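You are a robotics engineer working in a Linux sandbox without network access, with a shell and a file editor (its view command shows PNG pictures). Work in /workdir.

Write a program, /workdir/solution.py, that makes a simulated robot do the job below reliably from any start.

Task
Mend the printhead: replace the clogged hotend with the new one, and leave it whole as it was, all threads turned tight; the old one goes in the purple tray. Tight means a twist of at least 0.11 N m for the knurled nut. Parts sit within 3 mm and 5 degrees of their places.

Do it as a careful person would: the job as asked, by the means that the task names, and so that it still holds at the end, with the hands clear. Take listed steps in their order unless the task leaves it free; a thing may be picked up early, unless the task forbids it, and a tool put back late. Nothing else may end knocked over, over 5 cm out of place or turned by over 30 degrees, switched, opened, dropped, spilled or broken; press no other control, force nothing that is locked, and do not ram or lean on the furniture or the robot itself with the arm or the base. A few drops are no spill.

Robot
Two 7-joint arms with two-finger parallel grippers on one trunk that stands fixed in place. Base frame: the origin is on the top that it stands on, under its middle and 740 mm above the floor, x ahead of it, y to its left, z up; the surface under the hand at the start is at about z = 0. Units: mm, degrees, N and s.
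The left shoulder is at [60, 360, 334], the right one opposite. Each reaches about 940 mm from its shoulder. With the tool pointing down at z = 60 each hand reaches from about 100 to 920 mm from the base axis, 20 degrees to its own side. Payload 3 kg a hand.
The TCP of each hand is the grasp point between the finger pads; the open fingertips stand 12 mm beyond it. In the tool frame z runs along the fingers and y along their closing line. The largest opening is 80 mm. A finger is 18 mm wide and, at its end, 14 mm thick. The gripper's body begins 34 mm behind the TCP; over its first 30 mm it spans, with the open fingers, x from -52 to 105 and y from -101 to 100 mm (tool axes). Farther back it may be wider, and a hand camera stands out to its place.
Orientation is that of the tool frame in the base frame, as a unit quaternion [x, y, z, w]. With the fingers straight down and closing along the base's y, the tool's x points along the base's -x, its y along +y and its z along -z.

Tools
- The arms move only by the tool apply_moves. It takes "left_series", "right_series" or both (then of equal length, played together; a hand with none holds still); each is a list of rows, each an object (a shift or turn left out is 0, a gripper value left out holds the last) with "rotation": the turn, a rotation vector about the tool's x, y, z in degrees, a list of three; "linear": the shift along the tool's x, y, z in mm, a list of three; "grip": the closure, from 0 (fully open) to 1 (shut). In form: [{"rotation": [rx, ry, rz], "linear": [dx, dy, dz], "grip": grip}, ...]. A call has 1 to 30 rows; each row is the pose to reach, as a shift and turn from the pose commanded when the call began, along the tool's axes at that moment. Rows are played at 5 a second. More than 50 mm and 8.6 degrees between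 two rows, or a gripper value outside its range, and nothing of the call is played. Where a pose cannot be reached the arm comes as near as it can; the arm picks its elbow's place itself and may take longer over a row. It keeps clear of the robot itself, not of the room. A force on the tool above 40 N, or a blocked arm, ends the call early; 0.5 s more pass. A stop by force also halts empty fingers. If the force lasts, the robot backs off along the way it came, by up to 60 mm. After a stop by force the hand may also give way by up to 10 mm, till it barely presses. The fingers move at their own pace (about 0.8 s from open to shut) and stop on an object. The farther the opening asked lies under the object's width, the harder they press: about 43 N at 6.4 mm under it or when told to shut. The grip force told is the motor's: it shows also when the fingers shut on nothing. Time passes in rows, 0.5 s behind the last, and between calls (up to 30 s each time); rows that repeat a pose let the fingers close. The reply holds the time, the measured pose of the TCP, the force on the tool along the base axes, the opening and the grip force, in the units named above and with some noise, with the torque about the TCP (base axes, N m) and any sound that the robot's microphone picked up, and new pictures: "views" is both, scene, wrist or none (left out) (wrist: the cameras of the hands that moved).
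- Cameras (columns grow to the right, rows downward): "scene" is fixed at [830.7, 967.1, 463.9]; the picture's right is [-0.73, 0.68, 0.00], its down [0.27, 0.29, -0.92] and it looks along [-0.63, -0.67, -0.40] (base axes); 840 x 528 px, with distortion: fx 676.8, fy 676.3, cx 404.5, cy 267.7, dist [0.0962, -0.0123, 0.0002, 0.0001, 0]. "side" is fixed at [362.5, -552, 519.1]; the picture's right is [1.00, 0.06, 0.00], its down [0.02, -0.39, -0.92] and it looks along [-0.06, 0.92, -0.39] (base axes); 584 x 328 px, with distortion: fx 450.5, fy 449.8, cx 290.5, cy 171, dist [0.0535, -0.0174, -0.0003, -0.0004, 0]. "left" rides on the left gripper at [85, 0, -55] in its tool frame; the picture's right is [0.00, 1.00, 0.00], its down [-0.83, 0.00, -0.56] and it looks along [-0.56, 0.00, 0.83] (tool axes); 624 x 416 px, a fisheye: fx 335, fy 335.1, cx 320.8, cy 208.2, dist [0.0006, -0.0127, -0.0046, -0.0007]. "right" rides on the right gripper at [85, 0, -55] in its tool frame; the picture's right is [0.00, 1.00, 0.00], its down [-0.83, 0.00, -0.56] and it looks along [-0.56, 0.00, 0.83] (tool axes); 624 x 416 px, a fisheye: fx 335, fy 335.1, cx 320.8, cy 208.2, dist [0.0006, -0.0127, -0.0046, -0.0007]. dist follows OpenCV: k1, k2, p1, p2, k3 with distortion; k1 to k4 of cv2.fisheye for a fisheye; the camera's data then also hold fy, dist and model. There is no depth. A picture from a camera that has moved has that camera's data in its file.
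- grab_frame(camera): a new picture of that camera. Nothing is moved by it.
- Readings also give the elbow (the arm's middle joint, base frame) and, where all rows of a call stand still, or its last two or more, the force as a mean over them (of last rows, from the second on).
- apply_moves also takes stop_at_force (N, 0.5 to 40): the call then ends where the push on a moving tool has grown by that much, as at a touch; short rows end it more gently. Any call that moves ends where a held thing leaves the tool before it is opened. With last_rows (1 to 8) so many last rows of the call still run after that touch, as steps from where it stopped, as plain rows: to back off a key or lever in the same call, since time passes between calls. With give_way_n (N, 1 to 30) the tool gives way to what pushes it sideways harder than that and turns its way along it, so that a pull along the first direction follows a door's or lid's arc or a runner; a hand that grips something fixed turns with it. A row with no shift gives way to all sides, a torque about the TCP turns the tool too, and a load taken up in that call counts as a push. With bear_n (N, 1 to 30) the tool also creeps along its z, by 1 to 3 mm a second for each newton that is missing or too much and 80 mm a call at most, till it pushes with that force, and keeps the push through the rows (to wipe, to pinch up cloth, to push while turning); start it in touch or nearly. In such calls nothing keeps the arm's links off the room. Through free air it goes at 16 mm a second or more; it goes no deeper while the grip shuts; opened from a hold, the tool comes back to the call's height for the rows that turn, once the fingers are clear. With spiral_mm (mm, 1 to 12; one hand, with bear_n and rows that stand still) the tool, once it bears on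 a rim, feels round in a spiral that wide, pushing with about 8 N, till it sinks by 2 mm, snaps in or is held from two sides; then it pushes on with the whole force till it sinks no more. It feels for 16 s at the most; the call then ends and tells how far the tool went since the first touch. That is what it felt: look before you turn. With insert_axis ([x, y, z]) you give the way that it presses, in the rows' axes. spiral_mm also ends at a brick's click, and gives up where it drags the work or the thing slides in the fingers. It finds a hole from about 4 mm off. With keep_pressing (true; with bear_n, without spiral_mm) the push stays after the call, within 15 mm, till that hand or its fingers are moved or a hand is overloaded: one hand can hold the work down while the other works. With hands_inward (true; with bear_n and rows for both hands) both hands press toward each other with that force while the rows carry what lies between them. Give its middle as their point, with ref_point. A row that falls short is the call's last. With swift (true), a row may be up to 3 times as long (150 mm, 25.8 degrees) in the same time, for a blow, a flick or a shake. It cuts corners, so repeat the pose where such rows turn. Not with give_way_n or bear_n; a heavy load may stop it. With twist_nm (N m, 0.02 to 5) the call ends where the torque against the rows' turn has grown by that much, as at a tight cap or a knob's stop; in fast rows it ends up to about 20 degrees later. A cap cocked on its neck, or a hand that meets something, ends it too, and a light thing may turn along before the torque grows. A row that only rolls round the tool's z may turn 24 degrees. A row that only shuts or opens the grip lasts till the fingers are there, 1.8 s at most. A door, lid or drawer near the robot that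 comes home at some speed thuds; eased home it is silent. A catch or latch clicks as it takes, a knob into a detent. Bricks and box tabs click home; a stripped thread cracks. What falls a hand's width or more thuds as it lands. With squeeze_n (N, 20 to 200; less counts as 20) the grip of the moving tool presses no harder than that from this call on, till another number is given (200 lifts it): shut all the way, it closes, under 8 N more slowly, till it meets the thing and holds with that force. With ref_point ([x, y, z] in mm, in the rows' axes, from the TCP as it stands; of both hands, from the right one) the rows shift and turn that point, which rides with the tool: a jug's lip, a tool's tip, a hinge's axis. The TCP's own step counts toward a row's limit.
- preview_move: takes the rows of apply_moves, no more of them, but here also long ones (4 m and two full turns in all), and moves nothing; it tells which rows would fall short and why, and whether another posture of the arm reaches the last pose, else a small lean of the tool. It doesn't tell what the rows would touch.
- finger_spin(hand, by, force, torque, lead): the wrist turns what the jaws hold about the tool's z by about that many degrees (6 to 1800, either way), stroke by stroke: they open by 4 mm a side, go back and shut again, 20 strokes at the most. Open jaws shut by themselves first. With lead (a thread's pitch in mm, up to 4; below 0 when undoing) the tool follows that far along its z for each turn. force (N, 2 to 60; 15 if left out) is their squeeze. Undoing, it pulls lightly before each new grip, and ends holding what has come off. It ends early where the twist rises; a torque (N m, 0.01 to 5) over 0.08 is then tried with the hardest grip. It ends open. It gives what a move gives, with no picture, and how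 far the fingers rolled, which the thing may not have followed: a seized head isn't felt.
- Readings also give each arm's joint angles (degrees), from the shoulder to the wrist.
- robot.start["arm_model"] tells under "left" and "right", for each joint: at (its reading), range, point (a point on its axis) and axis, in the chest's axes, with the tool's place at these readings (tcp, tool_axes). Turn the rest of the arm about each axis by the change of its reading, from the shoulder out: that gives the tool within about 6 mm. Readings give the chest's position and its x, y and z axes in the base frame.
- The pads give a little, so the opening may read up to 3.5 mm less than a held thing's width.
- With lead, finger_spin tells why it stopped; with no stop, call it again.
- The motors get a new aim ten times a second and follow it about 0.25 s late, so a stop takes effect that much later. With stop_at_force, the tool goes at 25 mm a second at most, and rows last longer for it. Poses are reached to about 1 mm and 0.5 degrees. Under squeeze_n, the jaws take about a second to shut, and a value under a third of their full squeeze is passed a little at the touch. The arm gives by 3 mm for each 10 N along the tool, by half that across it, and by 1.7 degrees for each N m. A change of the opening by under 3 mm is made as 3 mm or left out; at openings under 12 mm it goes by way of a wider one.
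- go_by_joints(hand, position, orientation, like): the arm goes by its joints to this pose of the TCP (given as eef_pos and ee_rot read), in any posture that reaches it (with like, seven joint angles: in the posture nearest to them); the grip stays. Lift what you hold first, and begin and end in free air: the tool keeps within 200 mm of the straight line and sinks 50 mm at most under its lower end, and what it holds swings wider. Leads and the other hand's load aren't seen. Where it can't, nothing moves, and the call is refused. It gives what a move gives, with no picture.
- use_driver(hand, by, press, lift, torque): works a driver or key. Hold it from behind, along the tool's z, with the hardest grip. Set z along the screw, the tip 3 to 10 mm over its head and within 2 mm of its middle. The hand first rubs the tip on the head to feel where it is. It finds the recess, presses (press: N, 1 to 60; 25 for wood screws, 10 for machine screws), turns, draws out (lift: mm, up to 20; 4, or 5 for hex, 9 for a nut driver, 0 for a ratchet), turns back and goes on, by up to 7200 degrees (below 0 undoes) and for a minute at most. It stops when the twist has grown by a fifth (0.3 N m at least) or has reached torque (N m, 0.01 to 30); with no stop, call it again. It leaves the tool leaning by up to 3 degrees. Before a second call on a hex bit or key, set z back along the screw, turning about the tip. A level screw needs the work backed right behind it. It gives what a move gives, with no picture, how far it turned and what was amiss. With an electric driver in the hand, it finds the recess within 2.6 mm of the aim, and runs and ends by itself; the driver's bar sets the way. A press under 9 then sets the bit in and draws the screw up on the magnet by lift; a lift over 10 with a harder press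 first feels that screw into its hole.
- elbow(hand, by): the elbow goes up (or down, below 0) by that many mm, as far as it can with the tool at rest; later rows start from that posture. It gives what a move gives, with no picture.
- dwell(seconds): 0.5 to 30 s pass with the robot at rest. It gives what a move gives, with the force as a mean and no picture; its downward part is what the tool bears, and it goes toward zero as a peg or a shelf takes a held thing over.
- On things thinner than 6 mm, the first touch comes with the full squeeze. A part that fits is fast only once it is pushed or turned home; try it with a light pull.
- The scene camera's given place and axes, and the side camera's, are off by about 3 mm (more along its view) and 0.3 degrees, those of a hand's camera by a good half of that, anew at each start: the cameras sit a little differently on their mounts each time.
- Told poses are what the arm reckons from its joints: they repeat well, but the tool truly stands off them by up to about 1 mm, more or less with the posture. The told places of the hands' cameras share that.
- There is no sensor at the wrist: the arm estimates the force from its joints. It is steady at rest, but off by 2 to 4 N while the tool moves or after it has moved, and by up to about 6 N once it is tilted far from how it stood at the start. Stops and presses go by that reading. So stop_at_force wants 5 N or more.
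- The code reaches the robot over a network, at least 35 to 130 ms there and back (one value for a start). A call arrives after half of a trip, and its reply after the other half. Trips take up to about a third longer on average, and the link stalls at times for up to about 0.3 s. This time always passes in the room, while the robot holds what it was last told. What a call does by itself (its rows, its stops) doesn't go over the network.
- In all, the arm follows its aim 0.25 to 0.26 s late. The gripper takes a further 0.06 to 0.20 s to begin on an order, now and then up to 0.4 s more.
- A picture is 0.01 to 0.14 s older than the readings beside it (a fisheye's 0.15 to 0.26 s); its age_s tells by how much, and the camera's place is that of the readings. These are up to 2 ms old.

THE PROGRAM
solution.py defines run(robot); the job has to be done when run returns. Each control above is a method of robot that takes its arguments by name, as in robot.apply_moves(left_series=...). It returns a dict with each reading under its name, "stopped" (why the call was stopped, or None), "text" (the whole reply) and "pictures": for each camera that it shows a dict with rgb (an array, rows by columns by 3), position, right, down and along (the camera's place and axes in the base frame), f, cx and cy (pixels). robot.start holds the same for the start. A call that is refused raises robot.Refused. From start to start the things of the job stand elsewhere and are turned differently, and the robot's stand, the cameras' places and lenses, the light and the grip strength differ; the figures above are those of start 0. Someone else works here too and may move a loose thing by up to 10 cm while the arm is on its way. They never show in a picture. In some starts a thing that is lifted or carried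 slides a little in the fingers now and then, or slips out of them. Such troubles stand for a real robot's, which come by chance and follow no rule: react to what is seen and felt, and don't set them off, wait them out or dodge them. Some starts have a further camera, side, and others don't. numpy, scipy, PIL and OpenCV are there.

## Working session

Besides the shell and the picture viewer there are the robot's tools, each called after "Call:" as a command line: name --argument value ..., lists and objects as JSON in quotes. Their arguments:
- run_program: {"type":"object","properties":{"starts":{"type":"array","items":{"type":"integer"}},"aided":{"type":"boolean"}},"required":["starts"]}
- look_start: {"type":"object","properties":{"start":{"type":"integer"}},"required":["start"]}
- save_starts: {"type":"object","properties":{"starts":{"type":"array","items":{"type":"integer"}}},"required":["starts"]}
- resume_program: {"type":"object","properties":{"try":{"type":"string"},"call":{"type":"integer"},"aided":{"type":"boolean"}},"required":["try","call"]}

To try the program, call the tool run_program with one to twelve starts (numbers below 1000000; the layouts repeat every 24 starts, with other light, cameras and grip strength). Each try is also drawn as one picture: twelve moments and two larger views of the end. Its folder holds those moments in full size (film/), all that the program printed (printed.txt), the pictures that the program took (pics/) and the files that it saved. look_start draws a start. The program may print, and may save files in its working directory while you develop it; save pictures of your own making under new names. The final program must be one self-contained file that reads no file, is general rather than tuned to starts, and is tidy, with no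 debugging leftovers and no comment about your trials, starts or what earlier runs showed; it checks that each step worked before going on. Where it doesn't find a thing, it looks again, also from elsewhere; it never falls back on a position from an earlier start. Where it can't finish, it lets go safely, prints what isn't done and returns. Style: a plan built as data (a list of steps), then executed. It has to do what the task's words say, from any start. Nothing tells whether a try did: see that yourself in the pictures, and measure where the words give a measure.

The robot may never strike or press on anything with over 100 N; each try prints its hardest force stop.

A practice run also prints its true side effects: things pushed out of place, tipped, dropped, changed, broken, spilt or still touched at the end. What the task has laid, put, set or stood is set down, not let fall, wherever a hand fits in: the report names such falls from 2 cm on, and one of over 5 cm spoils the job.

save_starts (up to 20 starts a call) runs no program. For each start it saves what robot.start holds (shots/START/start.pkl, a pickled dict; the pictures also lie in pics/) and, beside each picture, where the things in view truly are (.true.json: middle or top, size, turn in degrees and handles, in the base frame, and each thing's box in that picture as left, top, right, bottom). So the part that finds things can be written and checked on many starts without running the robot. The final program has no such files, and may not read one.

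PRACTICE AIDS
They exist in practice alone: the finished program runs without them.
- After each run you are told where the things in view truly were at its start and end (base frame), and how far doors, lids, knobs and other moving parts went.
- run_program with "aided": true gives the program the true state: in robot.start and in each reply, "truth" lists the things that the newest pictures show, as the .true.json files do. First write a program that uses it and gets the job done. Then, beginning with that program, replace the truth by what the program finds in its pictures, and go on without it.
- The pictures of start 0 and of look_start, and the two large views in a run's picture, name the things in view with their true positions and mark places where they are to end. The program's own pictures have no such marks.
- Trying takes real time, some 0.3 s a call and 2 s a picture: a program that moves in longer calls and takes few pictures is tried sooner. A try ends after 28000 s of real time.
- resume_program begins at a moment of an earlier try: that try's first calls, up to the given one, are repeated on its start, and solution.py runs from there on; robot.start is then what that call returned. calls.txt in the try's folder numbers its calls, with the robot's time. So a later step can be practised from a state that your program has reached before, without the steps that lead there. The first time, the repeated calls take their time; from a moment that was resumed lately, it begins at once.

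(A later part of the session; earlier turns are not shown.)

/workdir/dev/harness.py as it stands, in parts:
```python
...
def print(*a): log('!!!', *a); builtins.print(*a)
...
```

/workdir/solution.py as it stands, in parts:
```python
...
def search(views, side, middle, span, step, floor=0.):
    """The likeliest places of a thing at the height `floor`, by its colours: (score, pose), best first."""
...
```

View /tmp/m.png

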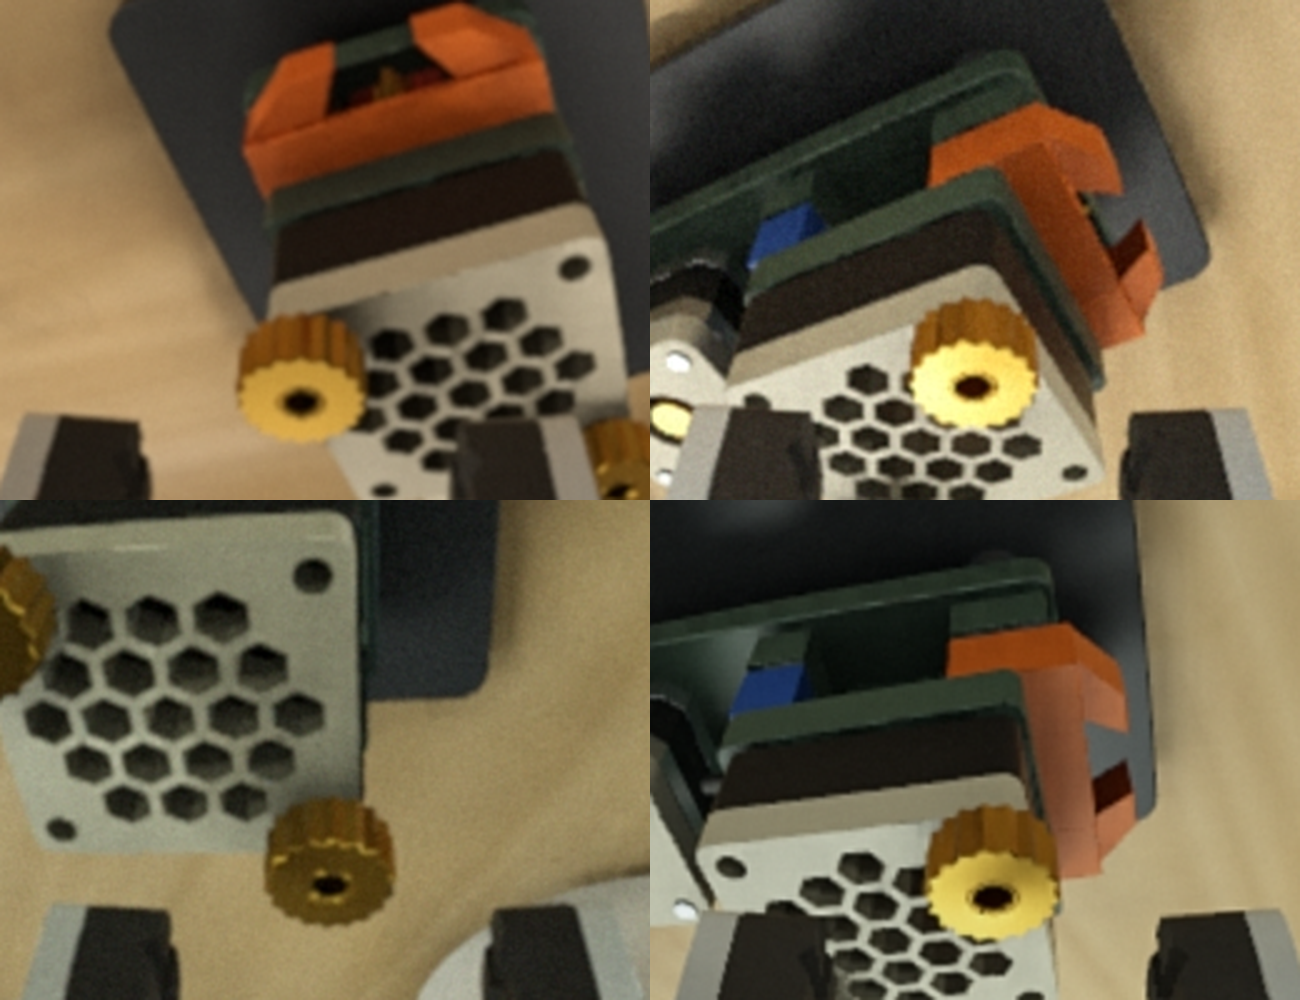

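Call:
run_program --starts '[540,545,550,555]' --aided false

```text
start 540: the program ran to its end; ended at 1138 s after 677 calls; force stops 1, the hardest at 40 N; side effects: none; picture: runs/031_start540/film.png
truly, at the start (base frame, mm): head carriage middle [327.0, 393.0, 51.0], turned -106.0 degrees; new hotend middle [177.0, 436.0, 11.0], turned -57.0 degrees; neck clamp middle [323.0, 394.0, 52.0], turned -106.0 degrees; cooling duct middle [276.0, 407.0, 52.0], turned -106.0 degrees; fan shroud middle [304.0, 399.0, 64.0], turned -106.0 degrees; head fan middle [304.0, 399.0, 76.0], turned -106.0 degrees; fan grille middle [304.0, 399.0, 88.0], turned -106.0 degrees; knurled nut middle [329.0, 413.0, 98.0], turned -106.0 degrees; knurled nut middle [279.0, 386.0, 98.0], turned -106.0 degrees; clogged hotend middle [301.0, 400.0, 45.0], turned -106.0 degrees; purple tray top [81.0, 166.0, 4.0], turned -138.0 degrees; leaflet middle [541.0, 217.0, 133.0], turned -143.0 degrees; sun gear middle [293.0, -18.0, 19.0], turned -140.0 degrees; leaflet middle [793.0, -121.0, 133.0], turned 45.0 degrees
truly, at the end (base frame, mm): head carriage middle [329.0, 395.0, 51.0], turned -106.0 degrees; new hotend middle [303.0, 402.0, 45.0], turned -106.0 degrees; neck clamp middle [325.0, 397.0, 52.0], turned -106.0 degrees; cooling duct middle [279.0, 409.0, 52.0], turned -106.0 degrees; fan shroud middle [306.0, 402.0, 64.0], turned -107.0 degrees; head fan middle [306.0, 402.0, 76.0], turned -106.0 degrees; fan grille middle [307.0, 401.0, 88.0], turned -106.0 degrees; knurled nut middle [331.0, 415.0, 98.0], turned -160.0 degrees; knurled nut middle [282.0, 388.0, 98.0], turned -4.0 degrees; clogged hotend middle [78.0, 168.0, 15.0], turned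 -160.0 degrees; purple tray top [81.0, 166.0, 4.0], turned -138.0 degrees
Trying to put in the new hotend: the new hotend slipped out of the fingers
Trying to turn the rear nut tight: the rear nut sat askew in the fingers
The printhead is mended.

start 545: the program ran to its end; ended at 992 s after 611 calls; force stops 0; side effects: none; picture: runs/031_start545/film.png
truly, at the start (base frame, mm): head carriage middle [262.0, 189.0, 51.0], turned -64.0 degrees; new hotend middle [86.0, 205.0, 11.0], turned 101.0 degrees; neck clamp middle [259.0, 187.0, 52.0], turned -64.0 degrees; cooling duct middle [215.0, 166.0, 52.0], turned -64.0 degrees; fan shroud middle [241.0, 179.0, 64.0], turned -64.0 degrees; head fan middle [241.0, 179.0, 76.0], turned -64.0 degrees; fan grille middle [241.0, 179.0, 88.0], turned -64.0 degrees; knurled nut middle [250.0, 205.0, 98.0], turned -64.0 degrees; knurled nut middle [231.0, 152.0, 98.0], turned -64.0 degrees; clogged hotend middle [238.0, 177.0, 45.0], turned -64.0 degrees; purple tray top [190.0, -75.0, 4.0], turned -93.0 degrees; sun gear middle [470.0, -55.0, 19.0], turned -94.0 degrees; leaflet middle [514.0, 303.0, 133.0], turned -83.0 degrees; purple tray middle [190.0, -75.0, 14.0], turned -93.0 degrees
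truly, at the end (base frame, mm): head carriage middle [261.0, 188.0, 51.0], turned -64.0 degrees; new hotend middle [236.0, 177.0, 45.0], turned -64.0 degrees; neck clamp middle [258.0, 187.0, 52.0], turned -64.0 degrees; cooling duct middle [214.0, 166.0, 52.0], turned -64.0 degrees; fan shroud middle [239.0, 179.0, 64.0], turned -64.0 degrees; head fan middle [240.0, 178.0, 76.0], turned -64.0 degrees; fan grille middle [240.0, 178.0, 88.0], turned -64.0 degrees; knurled nut middle [249.0, 205.0, 98.0], turned 36.0 degrees; knurled nut middle [230.0, 151.0, 98.0], turned 175.0 degrees; clogged hotend middle [189.0, -75.0, 15.0], turned -90.0 degrees; purple tray top [190.0, -75.0, 4.0], turned -93.0 degrees
Trying to take off the shroud: the shroud slipped out of the fingers
Trying to turn the rear nut tight: the rear nut sat askew in the fingers
Trying to turn the rear nut tight: the rear nut slipped out of the fingers
The printhead is mended.

start 550: the program ran to its end; ended at 806 s after 486 calls; force stops 1, the hardest at 40 N; side effects: none; picture: runs/031_start550/film.png
truly, at the start (base frame, mm): head carriage middle [705.0, -311.0, 51.0], turned 144.0 degrees; new hotend middle [502.0, -215.0, 11.0], turned -164.0 degrees; neck clamp middle [707.0, -308.0, 52.0], turned 144.0 degrees; cooling duct middle [736.0, -268.0, 52.0], turned 144.0 degrees; fan shroud middle [719.0, -292.0, 64.0], turned 144.0 degrees; head fan middle [719.0, -292.0, 76.0], turned 144.0 degrees; fan grille middle [719.0, -292.0, 88.0], turned 144.0 degrees; knurled nut middle [723.0, -320.0, 98.0], turned 144.0 degrees; knurled nut middle [714.0, -264.0, 98.0], turned 144.0 degrees; clogged hotend middle [721.0, -289.0, 45.0], turned 144.0 degrees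; purple tray top [532.0, -83.0, 4.0], turned -57.0 degrees; purple tray middle [532.0, -83.0, 14.0], turned -57.0 degrees; leaflet middle [366.0, -541.0, 133.0], turned 145.0 degrees; sun gear middle [195.0, -293.0, 19.0], turned 131.0 degrees
truly, at the end (base frame, mm): head carriage middle [705.0, -312.0, 51.0], turned 144.0 degrees; new hotend middle [722.0, -290.0, 45.0], turned 144.0 degrees; neck clamp middle [708.0, -309.0, 52.0], turned 144.0 degrees; cooling duct middle [737.0, -270.0, 52.0], turned 144.0 degrees; fan shroud middle [719.0, -292.0, 64.0], turned 144.0 degrees; head fan middle [720.0, -293.0, 76.0], turned 144.0 degrees; fan grille middle [720.0, -293.0, 88.0], turned 144.0 degrees; knurled nut middle [724.0, -321.0, 98.0], turned -66.0 degrees; knurled nut middle [715.0, -265.0, 98.0], turned -168.0 degrees; clogged hotend middle [531.0, -78.0, 15.0], turned 179.0 degrees; purple tray top [532.0, -83.0, 4.0], turned -57.0 degrees
The printhead is mended.

start 555: the program ran to its end; ended at 1091 s after 604 calls; force stops 0; side effects: none; picture: runs/031_start555/film.png
truly, at the start (base frame, mm): head carriage middle [311.0, 512.0, 51.0], turned -107.0 degrees; new hotend middle [341.0, 315.0, 11.0], turned 131.0 degrees; neck clamp middle [307.0, 513.0, 52.0], turned -107.0 degrees; cooling duct middle [260.0, 527.0, 52.0], turned -107.0 degrees; fan shroud middle [288.0, 519.0, 64.0], turned -107.0 degrees; head fan middle [288.0, 519.0, 76.0], turned -107.0 degrees; fan grille middle [288.0, 519.0, 88.0], turned -107.0 degrees; knurled nut middle [313.0, 532.0, 98.0], turned -107.0 degrees; knurled nut middle [263.0, 506.0, 98.0], turned -107.0 degrees; clogged hotend middle [284.0, 520.0, 45.0], turned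 -107.0 degrees; purple tray top [81.0, 166.0, 4.0], turned -138.0 degrees; leaflet middle [533.0, 275.0, 133.0], turned -142.0 degrees; leaflet middle [793.0, -121.0, 133.0], turned 45.0 degrees; sun gear middle [293.0, -18.0, 19.0], turned -140.0 degrees
truly, at the end (base frame, mm): head carriage middle [311.0, 514.0, 51.0], turned -108.0 degrees; new hotend middle [285.0, 523.0, 45.0], turned -108.0 degrees; neck clamp middle [306.0, 516.0, 52.0], turned -108.0 degrees; cooling duct middle [261.0, 531.0, 52.0], turned -108.0 degrees; fan shroud middle [288.0, 522.0, 64.0], turned -108.0 degrees; head fan middle [288.0, 521.0, 76.0], turned -108.0 degrees; fan grille middle [288.0, 521.0, 88.0], turned -108.0 degrees; knurled nut middle [313.0, 535.0, 98.0], turned -79.0 degrees; knurled nut middle [263.0, 509.0, 98.0], turned -78.0 degrees; clogged hotend middle [80.0, 168.0, 15.0], turned -139.0 degrees; purple tray top [81.0, 166.0, 4.0], turned -138.0 degrees
The printhead is mended.
```

```bash
cd /workdir; cmp solution.py runs/031_start540/solution.py && cmp solution.py runs/030_start520/solution.py && echo same; diff <(head -2218 runs/029_start500/solution.py) solution.py; for s in 540 545 550 555; do echo "== $s: $(grep -c finger_spin runs/031_start$s/calls.txt) finger_spin calls"; done; python3 - <<'EOF'
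import glob,re
from PIL import Image
ims=[]
for s,back in ((540,3),(545,1),(550,1),(555,3)):
    fs=sorted(glob.glob(f'runs/031_start{s}/pics/*.png'),key=lambda f:int(re.search(r'/(\d+)_',f.split('pics')[1])[1]))
    print(fs[-back])
    ims.append(Image.open(fs[-back]).crop((170,115,480,353)).resize((650,500),Image.LANCZOS))
M=Image.new('RGB',(1300,1000))
for k,i in enumerate(ims): M.paste(i,(650*(k%2),500*(k//2)))
M.save('/tmp/m.png')
EOF
```

```text
same
2137c2137
<         tight = any(arm.tighten(TIGHT) for _ in range(3))
---
>         tight = any(arm.tighten(TIGHT) for _ in range(5))
== 540: 2 finger_spin calls
== 545: 2 finger_spin calls
== 550: 2 finger_spin calls
== 555: 2 finger_spin calls
runs/031_start540/pics/710_left.png
runs/031_start545/pics/659_right.png
runs/031_start550/pics/533_right.png
runs/031_start555/pics/634_left.png
```

View /workdir/runs/031_start545/film.png

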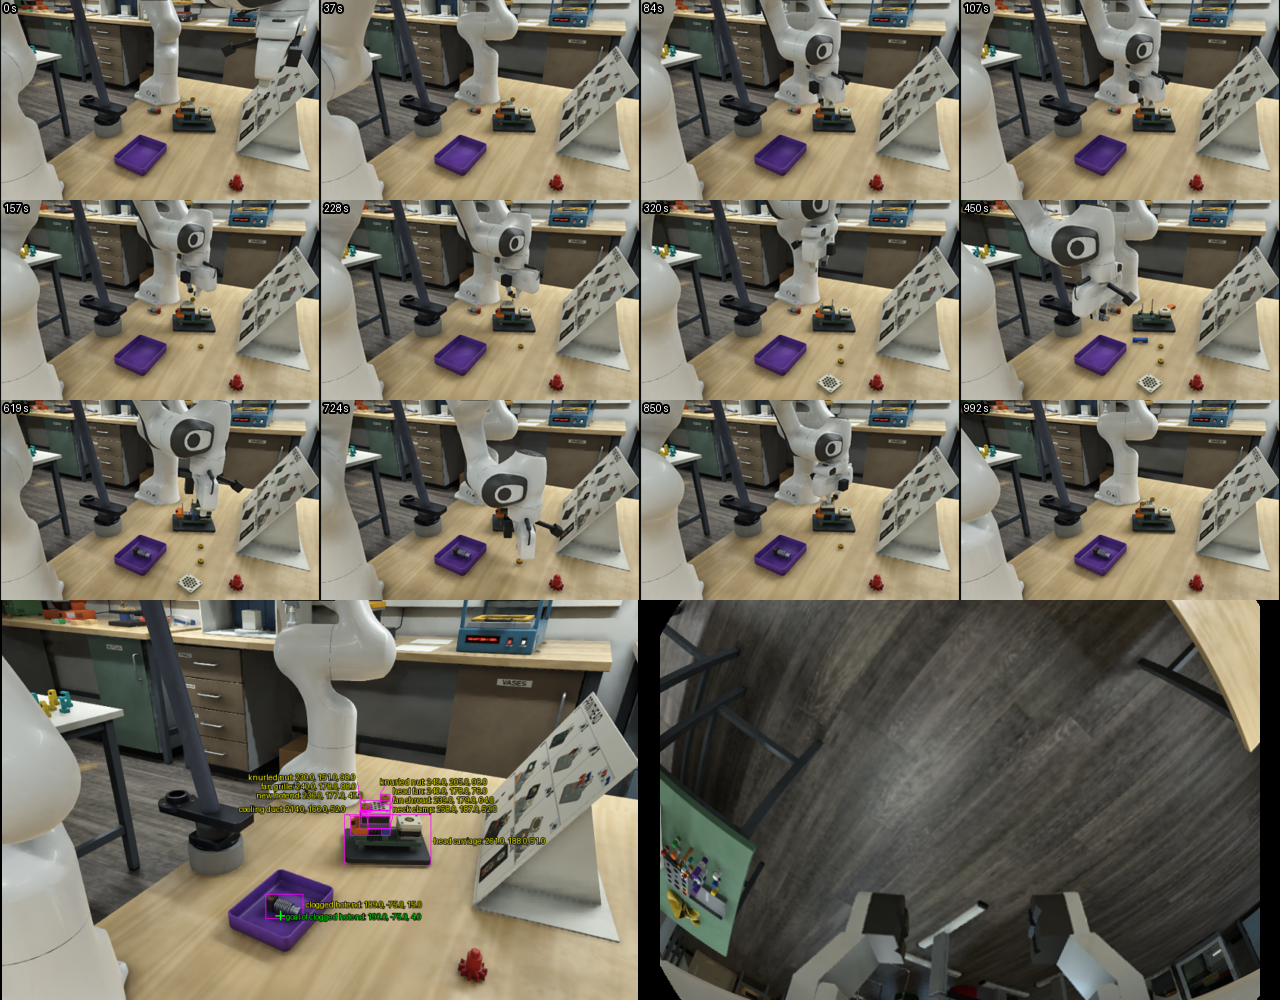

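```bash
cd /workdir; python3 - <<'EOF'
import glob,re
from PIL import Image, ImageDraw
num=lambda f:int(re.search(r'/(\d+)_',f.split('pics')[1])[1])
ims=[]
for s in (540,545,550,555):
    fs=sorted(glob.glob(f'runs/031_start{s}/pics/*.png'),key=num)
    calls=[l.split() for l in open(f'runs/031_start{s}/calls.txt')]
    print(s,len(fs),sum('grab_frame' in c for c in calls),[num(f) for f in fs[-10:]])
    last=len(fs)-1-(2 if s in (540,555) else 0)
    for k,name in ((last-4,'rear'),(last,'front')):
        im=Image.open(fs[k]).convert('RGB').crop((170,115,480,353)).resize((400,307),Image.LANCZOS)
        ImageDraw.Draw(im).text((5,5),f'{s} {name} pic {num(fs[k])}',fill=(255,0,255)); ims.append(im)
M=Image.new('RGB',(1600,614))
for k,i in enumerate(ims): M.paste(i,(400*(k//2),307*(k%2)))
M.save('/tmp/m2.png')
EOF
```

```text
540 75 71 [618, 628, 632, 659, 667, 677, 681, 710, 718, 728]
545 73 69 [557, 562, 566, 577, 581, 610, 617, 627, 631, 659]
550 57 53 [424, 433, 440, 450, 454, 482, 489, 499, 503, 533]
555 65 61 [542, 552, 556, 585, 593, 603, 607, 634, 643, 653]
```

View /tmp/m2.png

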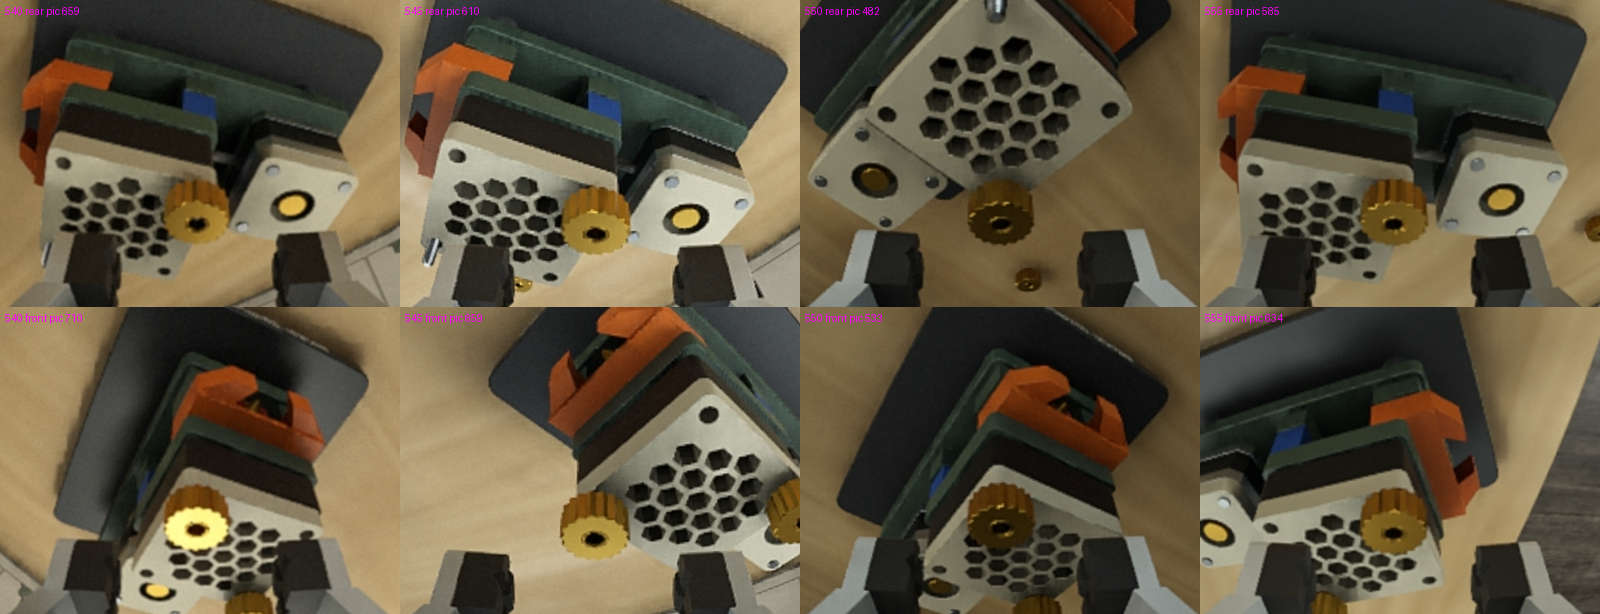

